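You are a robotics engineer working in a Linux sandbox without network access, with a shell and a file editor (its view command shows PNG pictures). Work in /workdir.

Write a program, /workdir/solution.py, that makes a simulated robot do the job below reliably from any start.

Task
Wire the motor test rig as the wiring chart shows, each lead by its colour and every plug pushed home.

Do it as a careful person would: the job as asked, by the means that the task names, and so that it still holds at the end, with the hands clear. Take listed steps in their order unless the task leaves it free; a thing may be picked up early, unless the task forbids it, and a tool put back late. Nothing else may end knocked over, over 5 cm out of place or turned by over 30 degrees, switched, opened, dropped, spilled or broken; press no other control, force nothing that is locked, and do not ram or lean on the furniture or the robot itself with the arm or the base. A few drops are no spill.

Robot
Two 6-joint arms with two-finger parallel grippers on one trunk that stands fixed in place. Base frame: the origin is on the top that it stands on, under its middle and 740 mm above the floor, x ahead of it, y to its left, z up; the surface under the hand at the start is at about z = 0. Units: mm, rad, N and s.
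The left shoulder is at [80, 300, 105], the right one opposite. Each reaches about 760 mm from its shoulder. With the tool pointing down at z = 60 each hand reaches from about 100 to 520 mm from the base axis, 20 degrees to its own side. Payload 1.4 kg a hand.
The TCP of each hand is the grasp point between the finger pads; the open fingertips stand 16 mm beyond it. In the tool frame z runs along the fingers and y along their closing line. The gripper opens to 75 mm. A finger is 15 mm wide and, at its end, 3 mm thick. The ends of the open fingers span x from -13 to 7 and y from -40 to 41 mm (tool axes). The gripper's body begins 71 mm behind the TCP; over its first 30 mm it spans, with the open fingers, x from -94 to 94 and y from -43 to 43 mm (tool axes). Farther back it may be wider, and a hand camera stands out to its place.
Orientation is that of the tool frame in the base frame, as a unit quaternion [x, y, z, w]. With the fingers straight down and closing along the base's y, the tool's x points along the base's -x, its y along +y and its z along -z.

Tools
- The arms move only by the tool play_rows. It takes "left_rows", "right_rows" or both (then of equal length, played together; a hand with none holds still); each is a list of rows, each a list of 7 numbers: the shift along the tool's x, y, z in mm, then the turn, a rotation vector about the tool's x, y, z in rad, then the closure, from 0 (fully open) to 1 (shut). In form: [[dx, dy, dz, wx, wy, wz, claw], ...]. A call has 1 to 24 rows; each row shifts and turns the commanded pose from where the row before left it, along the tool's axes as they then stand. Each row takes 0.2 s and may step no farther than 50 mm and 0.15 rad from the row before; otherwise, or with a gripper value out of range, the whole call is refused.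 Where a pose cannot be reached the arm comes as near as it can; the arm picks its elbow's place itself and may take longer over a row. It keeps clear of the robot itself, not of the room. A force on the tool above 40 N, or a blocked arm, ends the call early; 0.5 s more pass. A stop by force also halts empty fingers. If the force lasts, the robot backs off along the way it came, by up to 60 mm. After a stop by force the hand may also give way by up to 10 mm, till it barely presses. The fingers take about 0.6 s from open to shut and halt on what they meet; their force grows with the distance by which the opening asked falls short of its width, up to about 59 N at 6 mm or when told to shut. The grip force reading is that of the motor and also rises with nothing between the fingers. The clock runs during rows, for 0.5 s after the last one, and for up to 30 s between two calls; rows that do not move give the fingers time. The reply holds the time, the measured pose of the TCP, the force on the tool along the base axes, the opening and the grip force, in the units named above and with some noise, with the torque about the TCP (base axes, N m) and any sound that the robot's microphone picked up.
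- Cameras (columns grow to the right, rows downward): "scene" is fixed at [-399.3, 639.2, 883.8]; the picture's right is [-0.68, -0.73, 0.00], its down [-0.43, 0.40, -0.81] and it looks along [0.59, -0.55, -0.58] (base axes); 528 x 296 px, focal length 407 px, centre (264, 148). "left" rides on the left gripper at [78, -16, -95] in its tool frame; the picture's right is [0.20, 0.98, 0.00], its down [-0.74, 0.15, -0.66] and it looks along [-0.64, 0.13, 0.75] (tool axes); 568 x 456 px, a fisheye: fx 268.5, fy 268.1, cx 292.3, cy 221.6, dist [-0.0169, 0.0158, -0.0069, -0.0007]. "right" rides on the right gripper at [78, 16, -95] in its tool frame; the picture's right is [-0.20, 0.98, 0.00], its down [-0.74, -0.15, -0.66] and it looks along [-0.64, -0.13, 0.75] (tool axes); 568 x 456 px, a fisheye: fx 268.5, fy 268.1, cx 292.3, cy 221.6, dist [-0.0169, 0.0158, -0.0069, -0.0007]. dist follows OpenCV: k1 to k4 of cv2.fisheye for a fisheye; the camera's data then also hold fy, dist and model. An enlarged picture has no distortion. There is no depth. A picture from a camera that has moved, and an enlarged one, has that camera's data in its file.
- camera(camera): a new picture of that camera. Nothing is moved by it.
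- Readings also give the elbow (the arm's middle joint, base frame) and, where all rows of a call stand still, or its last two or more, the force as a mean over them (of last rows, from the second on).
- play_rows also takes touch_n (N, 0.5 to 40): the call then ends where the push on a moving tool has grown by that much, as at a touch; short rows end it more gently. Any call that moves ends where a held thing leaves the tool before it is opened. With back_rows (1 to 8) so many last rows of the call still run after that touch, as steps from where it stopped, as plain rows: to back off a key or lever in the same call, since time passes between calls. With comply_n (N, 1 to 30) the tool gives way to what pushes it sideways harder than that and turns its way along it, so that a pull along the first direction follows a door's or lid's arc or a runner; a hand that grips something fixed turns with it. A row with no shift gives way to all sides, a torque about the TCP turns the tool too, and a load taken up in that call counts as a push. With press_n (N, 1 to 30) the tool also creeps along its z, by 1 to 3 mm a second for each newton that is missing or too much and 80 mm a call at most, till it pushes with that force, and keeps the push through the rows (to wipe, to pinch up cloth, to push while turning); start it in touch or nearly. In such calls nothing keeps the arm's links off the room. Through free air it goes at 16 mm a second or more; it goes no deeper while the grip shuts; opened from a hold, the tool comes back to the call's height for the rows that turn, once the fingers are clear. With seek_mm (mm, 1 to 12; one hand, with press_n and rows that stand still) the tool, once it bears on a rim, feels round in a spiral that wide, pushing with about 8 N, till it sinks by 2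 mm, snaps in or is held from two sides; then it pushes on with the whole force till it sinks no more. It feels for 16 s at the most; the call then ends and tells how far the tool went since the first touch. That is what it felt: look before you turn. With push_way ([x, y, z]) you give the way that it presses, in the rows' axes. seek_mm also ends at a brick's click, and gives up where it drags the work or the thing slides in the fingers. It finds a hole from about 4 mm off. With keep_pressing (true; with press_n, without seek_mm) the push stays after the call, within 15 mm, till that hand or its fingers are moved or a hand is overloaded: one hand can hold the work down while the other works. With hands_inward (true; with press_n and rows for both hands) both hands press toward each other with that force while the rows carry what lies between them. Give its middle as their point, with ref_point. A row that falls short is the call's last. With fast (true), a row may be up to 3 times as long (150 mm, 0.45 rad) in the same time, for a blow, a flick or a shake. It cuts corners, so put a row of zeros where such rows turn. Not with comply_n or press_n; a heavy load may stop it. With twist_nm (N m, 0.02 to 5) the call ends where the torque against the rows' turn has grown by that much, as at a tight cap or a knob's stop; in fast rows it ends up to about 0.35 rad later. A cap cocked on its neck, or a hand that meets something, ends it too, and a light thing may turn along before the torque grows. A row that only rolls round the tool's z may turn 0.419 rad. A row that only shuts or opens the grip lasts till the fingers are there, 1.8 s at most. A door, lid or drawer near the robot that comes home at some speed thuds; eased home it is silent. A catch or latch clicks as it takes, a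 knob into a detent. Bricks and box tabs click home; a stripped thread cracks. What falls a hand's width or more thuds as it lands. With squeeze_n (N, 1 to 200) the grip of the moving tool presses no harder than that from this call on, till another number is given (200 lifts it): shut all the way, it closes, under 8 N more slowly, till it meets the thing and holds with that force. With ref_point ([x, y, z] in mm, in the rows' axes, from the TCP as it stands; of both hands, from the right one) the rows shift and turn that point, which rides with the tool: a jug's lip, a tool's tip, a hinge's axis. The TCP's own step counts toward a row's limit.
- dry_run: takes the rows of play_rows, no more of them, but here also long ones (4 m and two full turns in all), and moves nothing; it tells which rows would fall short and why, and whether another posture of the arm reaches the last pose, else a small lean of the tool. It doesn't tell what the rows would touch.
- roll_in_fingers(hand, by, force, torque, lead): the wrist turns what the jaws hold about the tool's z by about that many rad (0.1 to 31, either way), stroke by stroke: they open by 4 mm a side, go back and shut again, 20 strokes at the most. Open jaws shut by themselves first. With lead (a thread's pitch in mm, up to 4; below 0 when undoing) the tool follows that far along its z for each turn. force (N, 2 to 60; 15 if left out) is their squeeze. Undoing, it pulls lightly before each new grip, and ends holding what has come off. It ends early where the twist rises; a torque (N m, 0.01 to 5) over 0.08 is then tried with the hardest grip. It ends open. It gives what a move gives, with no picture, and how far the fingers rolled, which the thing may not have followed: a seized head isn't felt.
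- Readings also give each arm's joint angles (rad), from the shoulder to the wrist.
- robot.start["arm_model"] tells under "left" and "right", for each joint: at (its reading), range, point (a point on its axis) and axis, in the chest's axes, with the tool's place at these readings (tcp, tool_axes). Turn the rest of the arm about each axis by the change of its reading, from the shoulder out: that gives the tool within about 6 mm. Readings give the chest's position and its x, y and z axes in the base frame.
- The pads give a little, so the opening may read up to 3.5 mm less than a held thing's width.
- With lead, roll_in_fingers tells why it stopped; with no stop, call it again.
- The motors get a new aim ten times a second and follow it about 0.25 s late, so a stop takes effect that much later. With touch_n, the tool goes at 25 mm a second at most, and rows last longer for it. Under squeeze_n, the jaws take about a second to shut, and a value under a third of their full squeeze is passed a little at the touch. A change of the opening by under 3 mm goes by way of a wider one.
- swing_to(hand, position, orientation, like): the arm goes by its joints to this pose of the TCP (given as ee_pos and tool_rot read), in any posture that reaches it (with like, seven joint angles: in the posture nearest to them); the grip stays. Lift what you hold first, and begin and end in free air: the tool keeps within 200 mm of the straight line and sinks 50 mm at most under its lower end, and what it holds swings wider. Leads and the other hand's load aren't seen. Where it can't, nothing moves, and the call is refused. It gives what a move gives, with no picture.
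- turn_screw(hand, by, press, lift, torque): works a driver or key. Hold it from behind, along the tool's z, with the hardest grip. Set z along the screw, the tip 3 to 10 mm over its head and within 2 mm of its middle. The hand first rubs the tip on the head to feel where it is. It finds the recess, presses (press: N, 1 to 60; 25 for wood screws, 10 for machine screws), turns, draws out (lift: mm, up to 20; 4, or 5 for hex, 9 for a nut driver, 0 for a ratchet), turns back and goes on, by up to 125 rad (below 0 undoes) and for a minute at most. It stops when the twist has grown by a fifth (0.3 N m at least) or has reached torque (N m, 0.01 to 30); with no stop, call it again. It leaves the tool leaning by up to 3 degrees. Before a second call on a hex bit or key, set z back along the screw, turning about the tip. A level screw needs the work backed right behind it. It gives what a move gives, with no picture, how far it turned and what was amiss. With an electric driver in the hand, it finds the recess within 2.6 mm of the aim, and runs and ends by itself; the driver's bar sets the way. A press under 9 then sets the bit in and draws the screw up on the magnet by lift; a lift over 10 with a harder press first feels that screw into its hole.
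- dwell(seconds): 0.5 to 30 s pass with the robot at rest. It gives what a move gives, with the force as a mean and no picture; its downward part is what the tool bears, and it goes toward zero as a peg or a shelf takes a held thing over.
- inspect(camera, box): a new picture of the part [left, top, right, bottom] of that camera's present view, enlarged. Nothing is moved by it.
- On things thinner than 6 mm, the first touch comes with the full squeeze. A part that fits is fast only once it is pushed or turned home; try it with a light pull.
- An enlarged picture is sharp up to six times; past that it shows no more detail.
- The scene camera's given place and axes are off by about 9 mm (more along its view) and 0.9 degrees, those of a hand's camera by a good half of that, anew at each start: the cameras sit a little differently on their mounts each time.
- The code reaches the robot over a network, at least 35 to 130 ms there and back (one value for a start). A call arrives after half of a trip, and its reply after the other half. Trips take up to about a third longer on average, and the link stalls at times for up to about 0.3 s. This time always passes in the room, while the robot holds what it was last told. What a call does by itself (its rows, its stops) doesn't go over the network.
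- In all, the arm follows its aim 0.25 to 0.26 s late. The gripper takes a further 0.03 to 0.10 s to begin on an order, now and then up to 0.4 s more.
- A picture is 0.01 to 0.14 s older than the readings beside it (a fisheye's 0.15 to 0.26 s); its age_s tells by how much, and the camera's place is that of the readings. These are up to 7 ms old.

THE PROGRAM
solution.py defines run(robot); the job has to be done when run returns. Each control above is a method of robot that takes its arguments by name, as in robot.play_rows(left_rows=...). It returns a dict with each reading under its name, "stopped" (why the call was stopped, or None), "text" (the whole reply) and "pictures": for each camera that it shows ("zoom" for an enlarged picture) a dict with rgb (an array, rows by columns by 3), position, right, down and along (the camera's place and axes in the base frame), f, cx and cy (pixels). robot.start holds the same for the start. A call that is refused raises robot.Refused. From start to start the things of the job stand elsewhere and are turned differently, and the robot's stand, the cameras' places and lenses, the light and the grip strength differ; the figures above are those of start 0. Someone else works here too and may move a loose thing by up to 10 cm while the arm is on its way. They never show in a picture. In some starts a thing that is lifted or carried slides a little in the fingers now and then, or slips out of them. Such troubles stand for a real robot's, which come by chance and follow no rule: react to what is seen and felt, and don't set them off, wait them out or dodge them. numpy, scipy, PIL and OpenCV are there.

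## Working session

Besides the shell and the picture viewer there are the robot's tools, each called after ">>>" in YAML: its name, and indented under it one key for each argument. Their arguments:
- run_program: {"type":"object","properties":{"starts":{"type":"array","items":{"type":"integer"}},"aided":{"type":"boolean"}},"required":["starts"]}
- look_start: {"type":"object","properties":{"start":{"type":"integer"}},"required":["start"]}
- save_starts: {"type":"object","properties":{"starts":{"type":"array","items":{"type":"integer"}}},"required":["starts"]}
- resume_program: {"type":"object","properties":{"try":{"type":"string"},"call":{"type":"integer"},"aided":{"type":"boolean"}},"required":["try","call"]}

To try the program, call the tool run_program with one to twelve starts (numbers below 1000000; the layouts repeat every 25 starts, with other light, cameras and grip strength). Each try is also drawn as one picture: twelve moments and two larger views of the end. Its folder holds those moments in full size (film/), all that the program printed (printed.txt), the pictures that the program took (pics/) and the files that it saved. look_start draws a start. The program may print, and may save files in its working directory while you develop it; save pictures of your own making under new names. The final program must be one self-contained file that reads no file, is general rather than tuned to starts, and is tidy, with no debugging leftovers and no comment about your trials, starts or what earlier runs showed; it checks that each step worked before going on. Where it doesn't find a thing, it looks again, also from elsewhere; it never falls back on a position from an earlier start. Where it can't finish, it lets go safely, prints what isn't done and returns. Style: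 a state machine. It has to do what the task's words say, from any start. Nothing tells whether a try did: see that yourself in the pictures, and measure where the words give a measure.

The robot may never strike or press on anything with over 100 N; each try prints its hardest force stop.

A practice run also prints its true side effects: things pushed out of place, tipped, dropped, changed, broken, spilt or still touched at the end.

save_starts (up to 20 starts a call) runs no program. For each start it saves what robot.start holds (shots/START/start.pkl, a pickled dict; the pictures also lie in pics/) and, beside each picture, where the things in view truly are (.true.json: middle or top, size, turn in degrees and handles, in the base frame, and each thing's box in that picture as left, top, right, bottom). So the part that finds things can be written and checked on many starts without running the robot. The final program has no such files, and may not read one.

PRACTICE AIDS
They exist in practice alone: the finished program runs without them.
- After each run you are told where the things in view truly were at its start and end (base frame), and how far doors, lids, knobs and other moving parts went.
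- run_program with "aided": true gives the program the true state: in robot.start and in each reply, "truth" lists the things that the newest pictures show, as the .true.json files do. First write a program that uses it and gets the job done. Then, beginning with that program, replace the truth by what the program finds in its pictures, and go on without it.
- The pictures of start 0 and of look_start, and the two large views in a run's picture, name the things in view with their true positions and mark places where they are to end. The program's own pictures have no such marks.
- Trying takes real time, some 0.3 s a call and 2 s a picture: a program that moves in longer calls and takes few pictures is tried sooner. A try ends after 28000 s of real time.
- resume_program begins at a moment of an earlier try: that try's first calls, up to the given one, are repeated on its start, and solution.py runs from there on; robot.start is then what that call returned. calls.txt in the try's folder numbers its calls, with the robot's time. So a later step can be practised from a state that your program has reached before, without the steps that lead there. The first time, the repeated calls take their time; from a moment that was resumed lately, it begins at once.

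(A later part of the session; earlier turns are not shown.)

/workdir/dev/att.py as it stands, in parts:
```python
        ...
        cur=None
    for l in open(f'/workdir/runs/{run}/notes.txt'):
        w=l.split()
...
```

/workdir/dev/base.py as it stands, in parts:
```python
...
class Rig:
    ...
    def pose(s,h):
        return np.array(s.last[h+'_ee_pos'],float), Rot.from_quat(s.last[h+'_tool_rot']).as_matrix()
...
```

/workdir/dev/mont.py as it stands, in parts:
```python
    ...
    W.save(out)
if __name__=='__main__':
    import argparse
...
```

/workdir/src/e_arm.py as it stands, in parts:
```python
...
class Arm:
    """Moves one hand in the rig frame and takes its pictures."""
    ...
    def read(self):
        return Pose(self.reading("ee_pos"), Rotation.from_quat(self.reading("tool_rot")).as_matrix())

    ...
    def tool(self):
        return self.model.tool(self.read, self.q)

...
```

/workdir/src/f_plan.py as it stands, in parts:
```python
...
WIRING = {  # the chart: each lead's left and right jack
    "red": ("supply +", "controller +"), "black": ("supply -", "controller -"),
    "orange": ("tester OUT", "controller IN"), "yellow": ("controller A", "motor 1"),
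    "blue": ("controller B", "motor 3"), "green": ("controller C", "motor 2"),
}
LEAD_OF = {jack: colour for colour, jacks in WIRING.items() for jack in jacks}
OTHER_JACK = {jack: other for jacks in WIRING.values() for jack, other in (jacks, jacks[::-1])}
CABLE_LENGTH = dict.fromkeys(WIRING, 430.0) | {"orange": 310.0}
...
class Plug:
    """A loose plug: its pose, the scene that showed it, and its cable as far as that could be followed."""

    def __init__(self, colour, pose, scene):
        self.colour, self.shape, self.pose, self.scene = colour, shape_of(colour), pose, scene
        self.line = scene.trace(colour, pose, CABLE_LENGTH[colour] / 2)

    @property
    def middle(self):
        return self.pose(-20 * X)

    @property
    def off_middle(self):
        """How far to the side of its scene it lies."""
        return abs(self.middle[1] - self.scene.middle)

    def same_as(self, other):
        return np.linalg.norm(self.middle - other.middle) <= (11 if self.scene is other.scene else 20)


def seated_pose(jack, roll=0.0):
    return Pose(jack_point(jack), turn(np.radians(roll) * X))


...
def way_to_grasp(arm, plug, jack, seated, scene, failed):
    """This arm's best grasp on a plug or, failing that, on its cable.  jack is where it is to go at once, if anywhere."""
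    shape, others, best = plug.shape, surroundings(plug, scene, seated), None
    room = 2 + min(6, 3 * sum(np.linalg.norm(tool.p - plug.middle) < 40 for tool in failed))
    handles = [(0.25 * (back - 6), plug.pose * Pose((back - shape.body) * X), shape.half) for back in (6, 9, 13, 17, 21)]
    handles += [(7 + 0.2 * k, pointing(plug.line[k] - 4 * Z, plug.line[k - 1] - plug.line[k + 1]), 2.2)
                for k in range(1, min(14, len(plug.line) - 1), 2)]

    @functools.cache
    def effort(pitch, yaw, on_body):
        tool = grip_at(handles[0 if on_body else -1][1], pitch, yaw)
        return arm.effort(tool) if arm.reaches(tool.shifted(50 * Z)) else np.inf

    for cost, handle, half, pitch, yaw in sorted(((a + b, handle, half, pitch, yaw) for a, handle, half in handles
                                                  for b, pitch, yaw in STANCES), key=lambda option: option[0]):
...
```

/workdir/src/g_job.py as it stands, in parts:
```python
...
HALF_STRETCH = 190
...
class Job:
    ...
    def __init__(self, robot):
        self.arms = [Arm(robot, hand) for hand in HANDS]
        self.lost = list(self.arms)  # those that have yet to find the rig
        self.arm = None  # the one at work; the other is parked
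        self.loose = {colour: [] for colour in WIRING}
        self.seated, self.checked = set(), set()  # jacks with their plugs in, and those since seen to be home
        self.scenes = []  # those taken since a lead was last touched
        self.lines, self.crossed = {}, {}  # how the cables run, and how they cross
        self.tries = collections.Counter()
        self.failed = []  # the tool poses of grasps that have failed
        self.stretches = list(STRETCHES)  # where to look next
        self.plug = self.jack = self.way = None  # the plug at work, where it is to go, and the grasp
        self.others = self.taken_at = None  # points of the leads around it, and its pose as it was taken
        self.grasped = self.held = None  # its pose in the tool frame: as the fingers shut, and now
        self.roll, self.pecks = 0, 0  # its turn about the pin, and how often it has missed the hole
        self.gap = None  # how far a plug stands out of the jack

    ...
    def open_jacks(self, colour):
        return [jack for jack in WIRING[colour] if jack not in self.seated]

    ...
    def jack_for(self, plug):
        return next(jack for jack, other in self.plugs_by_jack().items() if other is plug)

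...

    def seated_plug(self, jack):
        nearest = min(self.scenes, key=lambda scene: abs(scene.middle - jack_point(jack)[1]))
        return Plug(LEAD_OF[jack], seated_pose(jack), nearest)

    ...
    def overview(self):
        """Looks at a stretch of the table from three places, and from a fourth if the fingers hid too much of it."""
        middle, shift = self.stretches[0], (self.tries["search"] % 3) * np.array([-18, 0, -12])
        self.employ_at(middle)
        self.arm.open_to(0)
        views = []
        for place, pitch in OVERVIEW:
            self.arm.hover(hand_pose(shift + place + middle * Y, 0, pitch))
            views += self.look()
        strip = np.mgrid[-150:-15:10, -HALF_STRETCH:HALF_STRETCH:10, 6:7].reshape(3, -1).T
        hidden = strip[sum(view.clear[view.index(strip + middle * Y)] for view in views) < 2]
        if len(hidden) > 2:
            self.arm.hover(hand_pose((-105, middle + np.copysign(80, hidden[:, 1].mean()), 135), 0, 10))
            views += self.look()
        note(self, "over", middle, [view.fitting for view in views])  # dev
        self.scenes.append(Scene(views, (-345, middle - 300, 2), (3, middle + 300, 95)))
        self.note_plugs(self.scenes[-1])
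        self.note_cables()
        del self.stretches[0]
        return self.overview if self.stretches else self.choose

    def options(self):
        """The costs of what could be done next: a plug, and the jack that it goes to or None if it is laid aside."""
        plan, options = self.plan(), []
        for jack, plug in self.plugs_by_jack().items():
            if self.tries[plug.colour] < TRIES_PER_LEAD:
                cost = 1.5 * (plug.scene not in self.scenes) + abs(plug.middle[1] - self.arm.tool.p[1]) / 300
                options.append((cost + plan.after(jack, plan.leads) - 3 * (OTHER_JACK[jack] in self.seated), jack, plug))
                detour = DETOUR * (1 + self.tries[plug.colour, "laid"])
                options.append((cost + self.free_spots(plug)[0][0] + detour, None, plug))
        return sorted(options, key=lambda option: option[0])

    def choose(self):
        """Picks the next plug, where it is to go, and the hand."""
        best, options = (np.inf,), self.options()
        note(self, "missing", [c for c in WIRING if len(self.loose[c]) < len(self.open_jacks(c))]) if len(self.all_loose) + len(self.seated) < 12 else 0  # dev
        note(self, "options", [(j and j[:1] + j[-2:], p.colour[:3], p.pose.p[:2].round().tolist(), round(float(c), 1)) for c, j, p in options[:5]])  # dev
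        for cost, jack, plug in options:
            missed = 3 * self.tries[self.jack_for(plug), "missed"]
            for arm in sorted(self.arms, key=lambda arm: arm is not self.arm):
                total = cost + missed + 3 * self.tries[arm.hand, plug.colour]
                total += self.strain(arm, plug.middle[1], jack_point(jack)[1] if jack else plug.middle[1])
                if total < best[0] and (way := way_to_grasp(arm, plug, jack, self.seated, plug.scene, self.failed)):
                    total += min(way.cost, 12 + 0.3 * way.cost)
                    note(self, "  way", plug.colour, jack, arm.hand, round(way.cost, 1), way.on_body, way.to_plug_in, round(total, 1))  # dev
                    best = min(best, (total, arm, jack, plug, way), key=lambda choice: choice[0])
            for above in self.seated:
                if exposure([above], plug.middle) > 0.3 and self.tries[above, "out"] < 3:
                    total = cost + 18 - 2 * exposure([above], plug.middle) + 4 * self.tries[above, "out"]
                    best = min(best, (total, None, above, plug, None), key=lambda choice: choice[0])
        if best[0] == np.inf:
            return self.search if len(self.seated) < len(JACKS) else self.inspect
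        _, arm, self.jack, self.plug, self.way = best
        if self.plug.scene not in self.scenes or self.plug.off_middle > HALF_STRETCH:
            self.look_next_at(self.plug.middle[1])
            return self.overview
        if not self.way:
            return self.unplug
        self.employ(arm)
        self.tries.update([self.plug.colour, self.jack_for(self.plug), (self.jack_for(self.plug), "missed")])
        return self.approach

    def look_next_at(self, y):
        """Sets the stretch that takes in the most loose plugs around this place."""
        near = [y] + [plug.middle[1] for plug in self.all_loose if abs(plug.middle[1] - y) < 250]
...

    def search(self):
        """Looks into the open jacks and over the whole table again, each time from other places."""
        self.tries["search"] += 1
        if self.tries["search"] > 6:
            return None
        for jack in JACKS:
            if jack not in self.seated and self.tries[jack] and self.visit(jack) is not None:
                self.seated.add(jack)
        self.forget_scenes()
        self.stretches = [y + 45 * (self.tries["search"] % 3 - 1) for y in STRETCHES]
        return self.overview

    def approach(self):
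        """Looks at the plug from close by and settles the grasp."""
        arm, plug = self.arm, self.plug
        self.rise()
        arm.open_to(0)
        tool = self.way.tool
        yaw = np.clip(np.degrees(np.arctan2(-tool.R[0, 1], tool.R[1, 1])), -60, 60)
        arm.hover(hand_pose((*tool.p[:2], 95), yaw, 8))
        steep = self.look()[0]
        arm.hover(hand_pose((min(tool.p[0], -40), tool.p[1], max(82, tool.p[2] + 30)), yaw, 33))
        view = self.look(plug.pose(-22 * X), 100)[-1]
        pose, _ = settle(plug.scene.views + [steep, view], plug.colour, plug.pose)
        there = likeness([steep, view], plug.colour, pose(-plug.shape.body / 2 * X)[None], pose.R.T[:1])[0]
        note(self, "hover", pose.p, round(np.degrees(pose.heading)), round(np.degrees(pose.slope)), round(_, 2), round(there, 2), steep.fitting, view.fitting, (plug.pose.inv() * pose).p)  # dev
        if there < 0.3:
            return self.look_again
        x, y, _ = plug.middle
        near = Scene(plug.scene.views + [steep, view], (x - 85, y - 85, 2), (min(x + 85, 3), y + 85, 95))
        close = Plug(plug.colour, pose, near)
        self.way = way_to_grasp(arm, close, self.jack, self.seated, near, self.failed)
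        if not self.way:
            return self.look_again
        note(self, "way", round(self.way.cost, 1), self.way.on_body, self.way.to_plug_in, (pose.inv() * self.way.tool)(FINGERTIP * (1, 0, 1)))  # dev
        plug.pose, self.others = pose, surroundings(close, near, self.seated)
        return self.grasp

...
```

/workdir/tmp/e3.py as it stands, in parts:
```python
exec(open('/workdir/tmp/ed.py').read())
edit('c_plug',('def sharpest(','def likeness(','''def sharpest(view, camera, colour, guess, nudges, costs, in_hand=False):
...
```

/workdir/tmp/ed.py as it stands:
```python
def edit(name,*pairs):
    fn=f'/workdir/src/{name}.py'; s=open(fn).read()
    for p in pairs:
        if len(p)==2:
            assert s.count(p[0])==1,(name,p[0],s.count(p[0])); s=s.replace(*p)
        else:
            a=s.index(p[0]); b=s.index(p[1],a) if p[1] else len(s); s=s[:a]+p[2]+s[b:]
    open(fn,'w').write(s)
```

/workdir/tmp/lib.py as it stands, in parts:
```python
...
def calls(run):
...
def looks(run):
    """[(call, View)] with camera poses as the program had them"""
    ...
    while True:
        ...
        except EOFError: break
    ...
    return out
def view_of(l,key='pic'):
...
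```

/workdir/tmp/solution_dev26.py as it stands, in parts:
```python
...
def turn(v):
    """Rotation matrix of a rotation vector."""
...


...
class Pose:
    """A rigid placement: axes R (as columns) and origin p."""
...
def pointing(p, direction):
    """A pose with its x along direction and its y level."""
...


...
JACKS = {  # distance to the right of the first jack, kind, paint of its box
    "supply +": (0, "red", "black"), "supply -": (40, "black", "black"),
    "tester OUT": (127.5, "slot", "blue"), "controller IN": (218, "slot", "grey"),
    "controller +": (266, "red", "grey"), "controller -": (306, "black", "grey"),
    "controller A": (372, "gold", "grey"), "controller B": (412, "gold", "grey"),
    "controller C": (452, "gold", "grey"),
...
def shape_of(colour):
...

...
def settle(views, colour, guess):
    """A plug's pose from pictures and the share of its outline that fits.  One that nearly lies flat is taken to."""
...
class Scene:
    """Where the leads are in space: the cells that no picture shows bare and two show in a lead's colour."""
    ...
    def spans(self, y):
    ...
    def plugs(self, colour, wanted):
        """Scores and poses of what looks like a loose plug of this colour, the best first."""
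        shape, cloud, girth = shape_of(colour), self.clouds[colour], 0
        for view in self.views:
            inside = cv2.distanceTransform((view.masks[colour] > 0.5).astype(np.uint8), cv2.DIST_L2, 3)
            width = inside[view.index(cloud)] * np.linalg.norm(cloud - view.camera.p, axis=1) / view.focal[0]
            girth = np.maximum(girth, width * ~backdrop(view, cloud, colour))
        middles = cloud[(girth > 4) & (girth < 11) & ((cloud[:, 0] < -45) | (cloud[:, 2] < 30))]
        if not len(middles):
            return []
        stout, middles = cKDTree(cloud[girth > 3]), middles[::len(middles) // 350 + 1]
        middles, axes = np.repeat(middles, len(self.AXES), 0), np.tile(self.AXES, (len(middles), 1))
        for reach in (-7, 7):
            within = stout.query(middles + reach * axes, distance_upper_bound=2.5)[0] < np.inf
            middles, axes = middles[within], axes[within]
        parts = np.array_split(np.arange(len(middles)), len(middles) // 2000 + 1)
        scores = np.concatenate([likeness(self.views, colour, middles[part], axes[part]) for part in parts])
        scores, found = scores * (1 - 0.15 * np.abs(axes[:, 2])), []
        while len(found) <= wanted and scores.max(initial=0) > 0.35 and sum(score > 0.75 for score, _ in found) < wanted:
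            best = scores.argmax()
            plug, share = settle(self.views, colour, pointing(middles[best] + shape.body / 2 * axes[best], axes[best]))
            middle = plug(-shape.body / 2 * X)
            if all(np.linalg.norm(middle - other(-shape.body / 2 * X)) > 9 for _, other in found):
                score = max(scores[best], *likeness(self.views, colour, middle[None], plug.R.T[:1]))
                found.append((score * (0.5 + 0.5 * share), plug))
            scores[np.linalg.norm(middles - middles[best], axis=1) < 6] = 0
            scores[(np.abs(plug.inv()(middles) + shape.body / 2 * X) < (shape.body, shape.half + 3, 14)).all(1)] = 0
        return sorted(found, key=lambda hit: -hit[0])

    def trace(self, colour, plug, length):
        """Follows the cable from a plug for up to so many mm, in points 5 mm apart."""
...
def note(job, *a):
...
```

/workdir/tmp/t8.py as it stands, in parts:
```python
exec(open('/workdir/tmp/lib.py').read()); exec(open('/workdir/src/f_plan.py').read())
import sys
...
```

```bash
cd /workdir; grep -n "seen black\| over " runs/024_start128/notes.txt | tail -32 | cut -c1-170; grep -n "camera" runs/024_start128/calls.txt | tail -4 | cut -c1-80;  python3 dev/sheet.py 024_start128 939 941 943 -c 3 -w 530
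```

```text
601:687 1020s l seen black [(0.43, array([-16., -51.,   3.]), -104, -13), (0.27, array([-36., -48.,  17.]), -157, 23)] 
604:698 1036s r over -485 [111, 122, 53, 108] 
605:698 1036s r seen black [(0.19, array([-343., -529.,   92.]), 123, -3)] 
611:704 1047s r over -365 [110, 108, 86] 
614:713 1060s l over -165 [100, 93, 105] 
615:713 1060s l seen black [(0.56, array([-17., -46.,   6.]), -116, 0)] 
618:724 1076s r over -575 [62, 87, 94, 53] 
619:724 1076s r seen black [(0.22, array([-325., -792.,   96.]), -169, -2)] 
633:751 1116s l over -60.0 [110, 81, 117] 
635:751 1116s l seen black [(0.55, array([ -4., -22.,   6.]), 57, 0), (0.36, array([-26., -47.,  12.]), -127, 7)] 
666:792 1168s l over -60.0 [76, 44, 95] 
667:792 1168s l seen black [(0.45, array([-18., -46.,   6.]), -120, 0)] 
673:801 1184s r over -320 [122, 98, 122] 
674:801 1184s r seen black [(0.42, array([-23., -49.,   9.]), -120, 2)] 
677:810 1196s l over -120 [93, 76, 117] 
678:810 1196s l seen black [(0.48, array([-21., -48.,   8.]), -117, 0)] 
681:821 1212s r over -530 [93, 117, 86, 63] 
687:829 1227s r over -275 [126, 97, 115, 112] 
688:829 1227s r seen black [(0.61, array([-19., -47.,   8.]), -118, 0)] 
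691:840 1242s l over -75 [96, 48, 89, 96] 
692:840 1242s l seen black [(0.4, array([-18., -48.,   6.]), -116, 0)] 
695:851 1258s r over -485 [110, 114, 54, 104] 
696:851 1258s r seen black [(0.2, array([-341., -528.,   98.]), 115, 16)] 
702:857 1268s r over -365 [107, 101, 90] 
705:866 1281s l over -165 [97, 82, 107] 
706:866 1281s l seen black [(0.52, array([-17., -46.,   6.]), -116, 0)] 
709:877 1297s r over -575 [63, 90, 89, 53] 
710:877 1297s r seen black [(0.27, array([-323., -787.,   98.]), 93, 15)] 
724:904 1338s l over -60.0 [106, 73, 121] 
726:904 1338s l seen black [(0.56, array([ -3., -21.,   6.]), 58, 0)] 
757:943 1391s l over -60.0 [71, 47, 88] 
758:943 1391s l seen black [(0.49, array([-20., -46.,   8.]), -121, 0)] 
936:936 1384.2 s camera
939:939 1386.3 s camera
941:941 1388.9 s camera
943:943 1391.5 s camera
```

View /workdir/tmp/a.png

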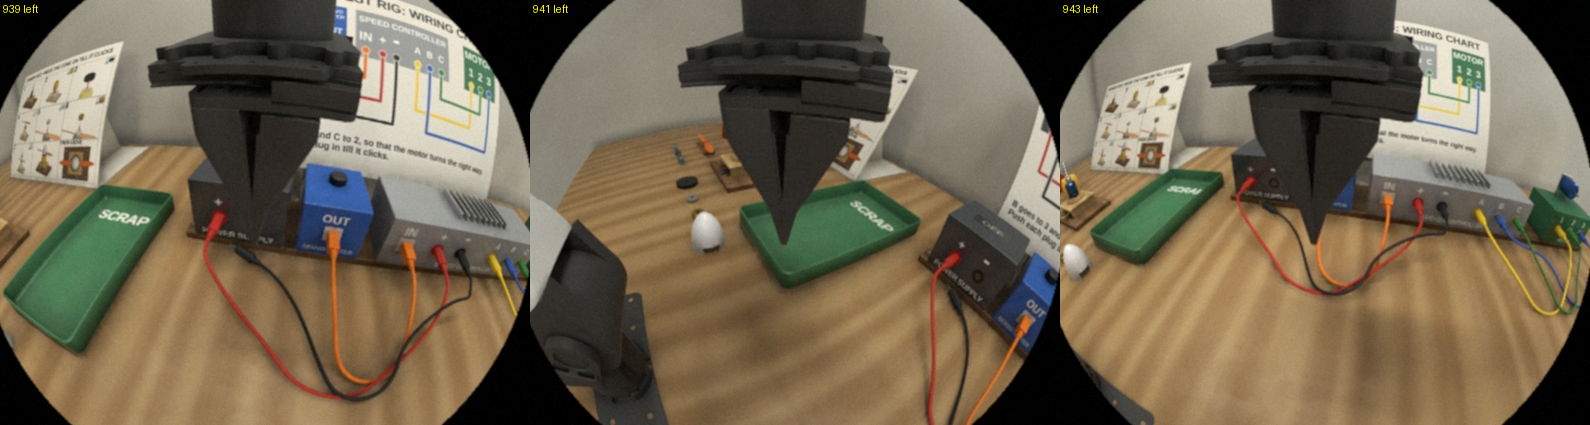

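```bash
cd /workdir; sed -n 60,225p src/c_plug.py
```

```text
    vivid = (view.image / np.exp([table[0], 0, table[1]]).astype(np.float32)).std(2)
    inner = vivid > 0.5 * cv2.dilate(vivid, np.ones((5, 5)))
    masks = {name: (share.argmax(-1) == k) & (share[..., k] > (0.5 if name == "blue" else 0.4) * np.hypot(*TINTS[name]))
             for k, name in enumerate(names)}
    for name in ("orange", "yellow"):
        masks[name] &= inner
    masks["orange"] = cv2.morphologyEx(masks["orange"].astype(np.uint8), cv2.MORPH_OPEN, np.ones((2, 2)), anchor=(0, 0)) > 0
    grey, window = view.image.mean(2), np.ones((5, 5))
    darkest, lightest = cv2.erode(grey, window), cv2.dilate(grey, window)
    fringe = cv2.dilate((masks["blue"] | masks["green"]).astype(np.uint8), window) > 0
    fringe |= (grey > 0.5 * (darkest + lightest) + 3) & (level > -0.55)
    thin = cv2.morphologyEx(level, cv2.MORPH_BLACKHAT, np.ones((7, 7))) > 0.35
    thin &= cv2.dilate(sum(masks.values()).astype(np.uint8), np.ones((9, 9))) == 0
    masks["black"] = ((np.linalg.norm(hue - TINTS["black"], axis=-1) < 0.22) | thin) & (level < -0.25) & ~fringe
    view.masks = {name: cv2.GaussianBlur(mask.astype(np.float32), (0, 0), 0.6) * view.clear for name, mask in masks.items()}
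    view.covered = np.minimum(1, sum(view.masks.values()) + 1 - view.clear)
    view.bare = ((np.linalg.norm(hue, axis=-1) < 0.14) & (level > -0.5)).astype(np.float32)


def lying(x, y, heading, shape):
    return Pose([x, y, shape.half], turn(heading * Z))


def outline(shape, eye):
    """Points on the plug's outline as seen from eye (plug frame): place, outward normal, tangent."""
    axes = np.linalg.svd(-(eye + shape.body / 2 * X)[None])[2]

    def flat(points):
        seen = (points - eye) @ axes.T
        return (seen[:, 1:] / np.abs(seen[:, :1]) * 100).astype(np.float32)

    hulls = [part[cv2.convexHull(flat(part), returnPoints=False)[:, 0]] for part in shape.parts]
    rims, rows = [flat(hull) for hull in hulls], []
    for k, hull in enumerate(hulls[:2]):
        for a, b in zip(hull, np.roll(hull, -1, 0)):
            tangent = unit(b - a)
            normal = unit(np.cross(tangent, a - eye))
            normal *= np.sign(normal @ (a - hull.mean(0)))
            count = int(np.linalg.norm(np.cross(b - a, unit(a - eye))) / 0.9)
            for t in (np.arange(count) + 1) / (count + 1):
                point = a + t * (b - a)
                beside = flat((point + 0.8 * normal)[None])[0].tolist()
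                if all(cv2.pointPolygonTest(rim, beside, False) < 0 for j, rim in enumerate(rims) if j != k):
                    rows.append((point, normal, tangent))
    return np.reshape(rows, (-1, 3, 3)).transpose(1, 0, 2)


def match_outline(view, colour, in_camera, reach):
    """Looks up to reach mm to either side of each outline point for the end of the plug's colour."""
    points, normals, tangents = outline(shape_of(colour), in_camera.inv().p)
    pixels, normal, scale = view.across(in_camera(points), normals @ in_camera.R.T, tangents @ in_camera.R.T)
    offsets = (reach * scale + 2)[:, None] * np.linspace(-1, 1, 61)
    lines = pixels[:, None] + offsets[..., None] * normal[:, None]
    level, clear = sample(view.masks[colour], lines), sample(view.hidden(colour), lines) < 0.2
    falls = (level[:, :-1] >= 0.5) & (level[:, 1:] < 0.5) & clear[:, :-1] & clear[:, 1:]
    row, best = np.arange(len(points)), np.where(falls, np.abs(offsets[:, 1:]), np.inf).argmin(1)
    between = (level[row, best] - 0.5) / np.maximum(level[row, best] - level[row, best + 1], 1e-6)
    found = pixels + (offsets[row, best] + between * (offsets[:, 1] - offsets[:, 0]))[:, None] * normal
    good = falls.any(1)
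    return points[good], found[good], normal[good], scale[good], int(clear[:, 30].sum())


def fit_plug(sights, colour, guess, sigma, reaches=(4, 2.5, 1.5, 1.0)):
    """Fits a plug to pictures, each with its camera's pose.  sigma tells how far (plug axes) it may be from the guess.

    Gives the pose, the share of the outline in view that fits, and the number of points that do.
    """
    nudge, prior = np.zeros(6), np.diag(1 / np.square(sigma))

    def placed(d=0):
        return guess * Pose().nudged(nudge + d)

    for reach in reaches:
        matches = [match_outline(view, colour, camera.inv() * placed(), reach) for view, camera in sights]

        def misses(d):
            return np.concatenate([((view.pixel((camera.inv() * placed(d))(points)) - found) * normal).sum(1) / scale
                                   for (view, camera), (points, found, normal, scale, _) in zip(sights, matches)])

        miss, J = jacobian(misses, POSE_STEPS)
        doubt = np.hypot(0.25, 0.5 / np.concatenate([match[3] for match in matches]))
        step = np.zeros(6)
        for slack in np.geomspace(reach, reach / 4, 6):
            weights = 1 / (1 + (miss + J @ step) ** 2 / (doubt ** 2 + slack ** 2)) ** 2 / (1.5 * doubt) ** 2
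            step = np.linalg.solve(J.T @ (weights[:, None] * J) + prior, -J.T @ (weights * miss) - prior @ nudge)
        nudge = nudge + step
    fitting = int((np.abs(miss + J @ step) < 2 * doubt).sum())
    return placed(), fitting / max(1, sum(match[4] for match in matches)), fitting


def sharpest(view, camera, colour, guess, nudges, costs, in_hand=False):
    """Which nudge (plug axes) lays the rims of a plug's body best on edges of the picture, and how well, from 0 to 1."""
    shape, shade, scores = shape_of(colour), np.log(view.image + 10), 0
    in_camera, turns = camera.inv() * guess, Rotation.from_rotvec(nudges[:, 3:]).as_matrix()
    others = (sum(view.masks[name] for name in TINTS if name not in (colour, "black")) > 0.5).astype(np.uint8)
    others = cv2.dilate(cv2.morphologyEx(others, cv2.MORPH_OPEN, np.ones((7, 7))), np.ones((9, 9))).astype(np.float32)
    up = shape.rim @ unit(in_camera.inv().p * (0, 1, 1))
    aside = np.sqrt(np.maximum(0, (shape.rim ** 2).sum(1) - up ** 2))
    upper, lower = up > 3.5, (up < -2.5) & (aside > 2.8)
    for x, chosen in ((0, upper), (-shape.body, upper), (-shape.body, lower)):
        rims = ((size * shape.rim[chosen] + x * X) @ turns.transpose(0, 2, 1) + nudges[:, None, :3] for size in (1, 1.1))
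        on, beyond = (view.pixel(in_camera(rim)) for rim in rims)
        step = unit(beyond - on) * 0.3 * view.focal[0] / np.linalg.norm(in_camera(x * X))
        contrast = np.tanh(np.linalg.norm(sample(shade, on + step) - sample(shade, on - step), axis=2) / 0.3)
        if x:
            contrast *= np.maximum(*(sample(view.masks[colour], on + k * step) for k in (-3, 3)))
            contrast *= 1 - (in_hand and chosen is lower) * 0.6 * sample(view.masks[colour], on + 3 * step)
            contrast += in_hand * (0.4 - contrast) * sample(others, on - step)  # the edges of other leads tell nothing
        else:
            contrast *= 1 - np.maximum(*(sample(view.bare, on - k * step) for k in (2.5, 6)))
            contrast *= 1 - in_hand * 0.45 * (1 - sample(view.bare, on + 3 * step))  # the table shows beyond its front
        shown = sample(view.clear, on + step) * sample(view.clear, on - step)
        scores = scores + (shown * contrast).sum(1) / (shown.sum(1) + 1) / 3
    best = np.argmax(scores - costs)
    return nudges[best], scores[best]


def likeness(views, colour, middles, axes):
    """How much the pictures look like a plug whose body has each of these middles and axes, from 0 to 1."""
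    shape = shape_of(colour)
    end, side = shape.body / 2, shape.half
    groups = [[(a, b) for a in np.linspace(3 - end, end - 3, 5) for b in (1.8 - side, 0, side - 1.8)],
              [(a, b) for a in np.linspace(3 - end, end - 3, 4) for b in (-side - 3, side + 3)],
              [(a, b) for a in (0, 3) for b in (-3.5, -1.5, 1.5, 3.5)],
              [(-end - a, 0) for a in (6, 9, 12, 15)],
              [(-end - a, b) for a in (12, 16) for b in (-5.5, 5.5)]]
    offsets, ends = np.concatenate(groups), np.cumsum([len(group) for group in groups])
    total, weight = 0, 0.1
    for view in views:
        sight = unit(middles - view.camera.p)
        sideways = np.cross(axes, sight)
        overhang = side * np.abs((sight * axes).sum(1)) / np.maximum(np.linalg.norm(sideways, axis=1), 0.3)
        along = np.tile(offsets[:, 0], (len(middles), 1))
        along[:, ends[1]:ends[2]] += end + 2.5 + overhang[:, None]
        points = middles[:, None] + along[..., None] * axes[:, None] + offsets[:, 1, None] * unit(sideways)[:, None]
        index = view.index(points)
        own = view.masks[colour][index]
        shown = 1 - view.covered[index] + own
        body, _, _, boot, _ = (part.mean(1) for part in np.split(np.minimum(1, own + 1 - shown), ends[:-1], axis=1))
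        _, flank, front, _, waist = (part.mean(1) for part in np.split(own, ends[:-1], axis=1))
        seen = shown[:, :ends[0]].mean(1) ** 2 * ~backdrop(view, middles, colour)
        total = total + seen * body * (1 - flank) * (1 - front) * (0.4 + 0.6 * boot) * (1 - 0.6 * waist)
        weight = weight + seen
    return total / weight


def backdrop(view, points, colour):
    """Whether the rig, where it shows behind these points, has this colour itself."""
    eye = view.camera.p
    behind = eye + (points - eye) * (-eye[0] / np.maximum(points[:, :1] - eye[0], 1e-3))
    alike = np.full(len(points), colour == "black")
    for first, last, _, paint in BOXES:
        alike |= (paint == colour) & (first - 40 < -behind[:, 1]) & (-behind[:, 1] < last + 40)
    return alike & (behind[:, 2] > -3)


def settle(views, colour, guess):
    """A plug's pose from pictures and the share of its outline that fits.  One that nearly lies flat is taken to."""
    shape, sights = shape_of(colour), [(view, view.camera) for view in views]
    plug, share, _ = fit_plug(sights, colour, guess, [3, 3, 3, 0.01, 0.15, 0.2], (3.5, 2, 1.2))
    if plug(-shape.body / 2 * X)[2] < shape.half + 2 and abs(plug.slope) < 0.14:
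        flat = lying(*plug.p[:2], plug.heading, shape)
        plug, share, _ = fit_plug(sights, colour, flat, [2, 2, 0.1, 0.01, 0.01, 0.1], (2, 1.2))
    return plug, share
```

```bash
cd /workdir; cat > tmp/flip.py <<'E'
exec(open('/workdir/tmp/lib.py').read()); exec(open('/workdir/src/f_plan.py').read())
import re
def scenes(run,only=None):
    L=looks(run); seated=set()
    for l in open(f'runs/{run}/notes.txt'):
        m=re.match(r'(\d+) \d+s . over (\S+) \[(.*)\]',l)
        if m and (only is None or int(m[1]) in only):
            n,yc,k=int(m[1]),float(m[2]),len(m[3].split(','))
            vs=[view_of(x) for x in [x for x in L if x['n']<=n][-k:]]
            yield n,Scene(vs,(-345,yc-300,2),(3,yc+300,95))
if __name__=='__main__':
  for run in sys.argv[1:]:
    for n,sc in scenes(run):
        for c in WIRING:
            sh=shape_of(c)
            for s,p in sc.plugs(c,2):
                if s>0.38+0.1*(p.p[2]>30) and sc.spans(p.p[1]):
                    f=p*Pose(-sh.body*X,turn(np.pi*Z))
                    print(run,n,c,round(float(s),2),*p.p.round(),round(np.degrees(p.heading)),len(sc.trace(c,p,100)),len(sc.trace(c,f,100)),flush=True)
E
(OMP_NUM_THREADS=1 timeout 560 python3 tmp/flip.py 024_start128 024_start101 021_start83 024_start91 024_start99 > tmp/f1.txt &  OMP_NUM_THREADS=1 timeout 560 python3 tmp/flip.py 021_start78 024_start87 024_start103 024_start93 024_start95 > tmp/f2.txt; wait); wc -l tmp/f1.txt tmp/f2.txt; cat tmp/f1.txt tmp/f2.txt | awk '$9<8' | head -70
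```

```text
  665 tmp/f1.txt
  648 tmp/f2.txt
 1313 total
024_start128 35 black 0.7 -10.0 -105.0 5.0 7 7 1
024_start128 44 black 0.75 -10.0 -106.0 5.0 4 7 1
024_start128 92 red 0.84 -82.0 -166.0 6.0 3 6 1
024_start128 136 black 0.73 -9.0 -104.0 5.0 8 7 1
024_start128 241 black 0.72 -8.0 -107.0 6.0 3 7 1
024_start128 372 blue 0.84 -129.0 -438.0 9.0 41 3 1
024_start128 372 blue 0.42 -121.0 -456.0 -3.0 -2 3 1
024_start128 414 blue 0.86 -129.0 -438.0 8.0 42 2 1
024_start128 452 blue 0.8 -127.0 -441.0 6.0 39 1 1
024_start128 479 red 0.43 -145.0 -187.0 14.0 -71 1 20
024_start128 518 red 0.42 -149.0 -185.0 8.0 -90 1 20
024_start128 557 red 0.39 -143.0 -191.0 7.0 -82 1 20
024_start128 639 black 0.51 -18.0 -51.0 5.0 -108 1 20
024_start128 657 black 0.51 -20.0 -48.0 8.0 -117 1 20
024_start128 687 black 0.43 -16.0 -51.0 3.0 -104 1 20
024_start128 713 black 0.56 -17.0 -46.0 6.0 -116 1 20
024_start128 792 black 0.45 -18.0 -46.0 6.0 -120 1 20
024_start128 810 black 0.48 -21.0 -48.0 8.0 -117 1 20
024_start128 829 black 0.61 -19.0 -47.0 8.0 -118 1 20
024_start128 840 black 0.4 -18.0 -48.0 6.0 -116 1 20
024_start128 866 black 0.52 -17.0 -46.0 6.0 -116 1 20
024_start128 943 black 0.49 -20.0 -46.0 8.0 -121 1 20
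024_start101 75 black 0.6 -92.0 -43.0 5.0 -7 1 1
024_start101 204 black 0.6 -93.0 -43.0 5.0 -6 1 1
024_start101 212 orange 0.84 -102.0 -306.0 6.0 -17 6 1
024_start101 212 orange 0.7 -63.0 -250.0 9.0 -39 1 1
024_start101 445 blue 0.5 -52.0 -409.0 12.0 102 3 1
024_start101 535 blue 0.51 -52.0 -409.0 12.0 102 4 1
024_start101 575 blue 0.39 -49.0 -412.0 9.0 102 1 1
024_start101 701 blue 0.75 -47.0 -410.0 7.0 63 4 1
024_start101 725 blue 0.75 -51.0 -411.0 9.0 68 4 1
021_start83 35 red 0.94 -115.0 -152.0 7.0 -26 6 1
021_start83 35 red 0.82 -89.0 -97.0 7.0 -19 3 1
021_start83 35 black 0.58 -68.0 -51.0 5.0 -7 2 1
021_start83 35 black 0.45 -75.0 -55.0 9.0 -6 1 2
021_start83 105 red 0.84 -114.0 -151.0 6.0 -25 1 1
021_start83 188 red 0.76 -117.0 -155.0 11.0 -37 1 1
021_start83 232 orange 0.85 -101.0 -306.0 6.0 -22 6 1
021_start83 258 orange 0.78 -101.0 -306.0 6.0 -24 5 1
021_start83 258 green 0.49 -181.0 -500.0 6.0 168 1 20
021_start83 297 red 0.83 -114.0 -151.0 6.0 -26 1 1
021_start83 341 red 0.83 -114.0 -151.0 6.0 -26 1 1
021_start83 365 green 0.44 -169.0 -487.0 24.0 86 4 1
021_start83 403 green 0.55 -167.0 -492.0 17.0 87 2 20
021_start83 537 green 0.43 -169.0 -493.0 18.0 92 1 1
021_start83 661 black 0.7 -46.0 24.0 3.0 63 3 1
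021_start83 815 green 0.48 -159.0 -493.0 14.0 74 1 20
021_start83 838 green 0.38 -163.0 -484.0 21.0 87 2 20
021_start83 879 green 0.38 -169.0 -497.0 17.0 95 1 5
024_start91 55 orange 0.76 -102.0 -277.0 6.0 -12 3 1
024_start91 55 orange 0.5 -135.0 -293.0 38.0 4 1 12
024_start91 94 orange 0.82 -102.0 -277.0 6.0 -11 3 1
024_start91 184 orange 0.7 -102.0 -277.0 6.0 -11 2 1
024_start91 368 black 0.39 -93.0 -18.0 6.0 -165 2 20
024_start91 701 orange 0.38 -82.0 -174.0 20.0 -176 4 20
024_start99 121 orange 0.84 -99.0 -294.0 6.0 -21 6 1
021_start78 35 black 0.77 -12.0 -106.0 6.0 6 7 1
021_start78 44 green 0.93 -58.0 -373.0 6.0 2 7 1
021_start78 93 red 0.84 -82.0 -166.0 6.0 3 7 1
021_start78 138 black 0.77 -11.0 -106.0 5.0 5 7 1
021_start78 199 red 0.84 -82.0 -166.0 6.0 3 6 1
021_start78 224 red 0.77 -82.0 -166.0 6.0 3 4 1
021_start78 274 yellow 0.88 -71.0 -473.0 6.0 16 4 1
021_start78 274 yellow 0.47 -109.0 -477.0 8.0 -172 4 11
021_start78 319 green 0.38 -57.0 -406.0 4.0 -100 1 19
021_start78 438 green 0.39 -72.0 -391.0 14.0 -159 1 1
021_start78 488 yellow 0.9 -72.0 -472.0 7.0 14 3 1
021_start78 529 orange 0.91 -149.0 -319.0 6.0 -29 7 1
021_start78 529 yellow 0.59 -65.0 -468.0 2.0 14 3 1
021_start78 1280 black 0.46 -26.0 -61.0 6.0 -130 1 7
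```

```bash
cd /workdir; cat tmp/f1.txt tmp/f2.txt | awk '$10>$9+10' | awk '{print $3,$4}' | sort -k2 -r | head -8 | tr '\n' ';'; python3 - <<'E'
exec(open('/workdir/tmp/ed.py').read())
edit('c_plug',('''            middle = plug(-shape.body / 2 * X)
            if all(''','''            turned = plug * Pose(-shape.body * X, turn(np.pi * Z))
            if len(self.trace(colour, turned, 100)) > len(self.trace(colour, plug, 100)) + 10:  # the cable marks its back
                plug, share = settle(self.views, colour, turned)
            middle = plug(-shape.body / 2 * X)
            if all('''))
edit('f_plan',('''    """A loose plug: its pose, the scene that showed it, and its cable as far as that could be followed."""

    def __init__(self, colour, pose, scene):
        self.colour, self.shape, self.pose, self.scene = colour, shape_of(colour), pose, scene
''','''    """A loose plug: its pose, the scene that showed it, and its cable as far as that could be followed.

    One that was not seen itself is taken to be where its cable was lost from sight.
    """

    def __init__(self, colour, pose, scene, seen=True):
        self.colour, self.shape, self.pose, self.scene, self.seen = colour, shape_of(colour), pose, scene, seen
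'''),
('''    handles = [(0.25 * (back - 6), plug.pose * Pose((back - shape.body) * X), shape.half) for back in (6, 9, 13, 17, 21)]
''','''    handles = [(0.25 * (back - 6), plug.pose * Pose((back - shape.body) * X), shape.half)
               for back in (6, 9, 13, 17, 21) if plug.seen]
'''))
edit('g_job',
('''        self.failed = []  # the tool poses of grasps that have failed
''','''        self.failed = []  # the tool poses of grasps that have failed
        self.freed = None  # the jack whose plug has just been freed by drawing out another
'''),
('''    def seated_plug(self, jack):''','''    def note_cable_ends(self):
        """Where the second plug of a lead keeps eluding the hand, follows the cable to it from the first."""
        for jack in self.seated:
            colour, missed = LEAD_OF[jack], self.tries[OTHER_JACK[jack], "missed"]
            if self.open_jacks(colour) and missed and missed % 2 == 0:
                lines = {scene: scene.trace(colour, seated_pose(jack), CABLE_LENGTH[colour]) for scene in self.scenes}
                scene, line = max(lines.items(), key=lambda item: len(item[1]))
                note(self, "cable end", colour, len(line), line[-1])  # dev
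                if len(line) > 30:
                    shape = shape_of(colour)
                    end = pointing(line[-1], line[-1] - line[-5]) * Pose((shape.boot + shape.body) * X)
                    self.loose[colour] = [Plug(colour, end, scene, seen=False)]

    def seated_plug(self, jack):'''),
('''        del self.stretches[0]
        return self.overview if self.stretches else self.choose
''','''        del self.stretches[0]
        if self.stretches:
            return self.overview
        self.note_cable_ends()
        return self.choose
'''),
('''abs(plug.middle[1] - self.arm.tool.p[1]) / 300
''','''abs(plug.middle[1] - self.arm.tool.p[1]) / 300
                cost -= 25 * (jack == self.freed)
'''),
('''        if self.plug.scene not in self.scenes or self.plug.off_middle > HALF_STRETCH:
            self.look_next_at(self.plug.middle[1])
            return self.overview
        if not self.way:
''','''        if self.plug.scene not in self.scenes or self.plug.seen and self.plug.off_middle > HALF_STRETCH:
            self.look_next_at(self.plug.middle[1])
            return self.overview
        self.freed = None if self.way else self.jack_for(self.plug)
        if not self.way:
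'''),
('''        if self.tries["search"] > 6:
            return None
''','''        if self.tries["search"] > 8:
            return None
        self.tries.update((jack, "missed") for jack in JACKS if jack not in self.seated)
'''),
('''        pose, _ = settle(plug.scene.views + [steep, view], plug.colour, plug.pose)
''','''        pose = settle(plug.scene.views + [steep, view], plug.colour, plug.pose)[0] if plug.seen else plug.pose
'''),
('round(_, 2), round(there, 2), steep.fitting','0.0, round(there, 2), steep.fitting'),
('if there < 0.3:','if plug.seen and there < 0.3:'),
('close = Plug(plug.colour, pose, near)','close = Plug(plug.colour, pose, near, plug.seen)'),
)
E
cat > tmp/t9.py <<'E'
exec(open('/workdir/tmp/flip.py').read().split("if __name__")[0])
for run,only,jack in (('024_start128',{639,657,687,713,792,810,829,840,866,943},'controller -'),('021_start78',{438,1280},'controller -')):
    st,C=calls(run)
    class Rb: start=st
    arm=Arm(Rb,'left'); arm.model.state=[l for l in looks(run) if l['hand']=='left'][-1]['state']
    seated=set(JACKS)-{'supply -'}
    for n,sc in scenes(run,only):
        h=sc.plugs('black',1); line=sc.trace('black',seated_pose(jack),430)
        print(run,n,[(round(float(s),2),p.p.round(),round(np.degrees(p.heading))) for s,p in h[:1]],len(line),line[-1].round(),end=' ')
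        for pl in ([Plug('black',h[0][1],sc)] if h else [])+([Plug('black',pointing(line[-1],line[-1]-line[-5])*Pose(35.8*X),sc,False)] if len(line)>30 else []):
            w=way_to_grasp(arm,pl,'supply -',seated,sc,[]); print('|',pl.pose.p.round(),w and (round(float(w.cost),1),w.on_body,w.tool.p.round()),end=' ')
        print()
E
python3 tmp/t9.py
```

```text
yellow 0.61;black 0.61;yellow 0.58;black 0.56;green 0.55;green 0.55;green 0.53;black 0.52;024_start128 639 [(0.56, array([ -7., -22.,   9.]), 67)] 14 [ -78. -267.   45.] | [ -7. -22.   9.] (17.3, np.False_, array([-64., -92.,  17.])) 
024_start128 657 [(0.73, array([ -6., -22.,   8.]), 60)] 17 [ -88. -252.   47.] | [ -6. -22.   8.] (14.2, np.False_, array([-65., -94.,  17.])) 
024_start128 687 [(0.64, array([ -3., -22.,   6.]), 58)] 32 [-114. -211.   30.] | [ -3. -22.   6.] (14.8, np.False_, array([-65., -94.,  17.])) | [-138. -192.   49.] (30.8, np.False_, array([ -88., -236.,   29.])) 
024_start128 713 [(0.75, array([ -4., -21.,   6.]), 60)] 17 [ -88. -255.   52.] | [ -4. -21.   6.] (15.4, np.False_, array([-64., -94.,  17.])) 
024_start128 792 [(0.61, array([ -3., -22.,   6.]), 56)] 86 [-14. -34.   5.] | [ -3. -22.   6.] (14.9, np.False_, array([-64., -93.,  17.])) | [ 2. -2.  3.] (18.9, np.False_, array([-50., -82.,  17.])) 
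024_start128 810 [(0.74, array([ -7., -23.,   8.]), 58)] 39 [-138. -197.    5.] | [ -7. -23.   8.] (14.2, np.False_, array([-65., -95.,  17.])) | [-148. -198.  -29.] (25.6, np.False_, array([-141., -191.,   55.])) 
024_start128 829 [(0.64, array([ -6., -23.,   8.]), 60)] 1 [ -36. -306.   46.] | [ -6. -23.   8.] (15.5, np.False_, array([-56., -89.,  17.])) 
024_start128 840 [(0.54, array([ -4., -22.,   6.]), 58)] 29 [-112. -210.   36.] | [ -4. -22.   6.] (14.8, np.False_, array([-65., -95.,  17.])) 
024_start128 866 [(0.81, array([ -4., -20.,   6.]), 59)] 17 [ -86. -257.   52.] | [ -4. -20.   6.] (14.8, np.False_, array([-62., -94.,  17.])) 
024_start128 943 [(0.49, array([ -3., -22.,   6.]), 57)] 86 [-13. -31.   5.] | [ -3. -22.   6.] (14.7, np.False_, array([-65., -93.,  17.])) | [2. 1. 1.] (22.4, np.False_, array([-42., -71.,  17.])) 
021_start78 438 [(0.81, array([ -5., -37.,   5.]), 46)] 20 [-100. -246.   60.] | [ -5. -37.   5.] (13.8, np.False_, array([-67., -95.,  17.])) 
021_start78 1280 [(0.46, array([-26., -61.,   6.]), -130)] 1 [ -36. -306.   46.] | [-26. -61.   6.] None 
```

```bash
cd /workdir && ls && wc -l src/*.py && cat build.sh
```

```text
__pycache__
build.sh
dev
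notes.txt
old
pics
runs
shots
solution.py
src
start0
tmp
   216 src/a_geom.py
   184 src/b_rig.py
   320 src/c_plug.py
   102 src/d_model.py
   225 src/e_arm.py
   308 src/f_plan.py
   614 src/g_job.py
  1969 total
#!/bin/bash
# build.sh [final]
cd /workdir
if [ "$1" = final ]; then cat src/[a-g]_*.py | grep -v '# dev$' > solution.py
else cat src/[a-g]_*.py dev/rec.py $1 > solution.py; fi
python3 -m py_compile solution.py
```

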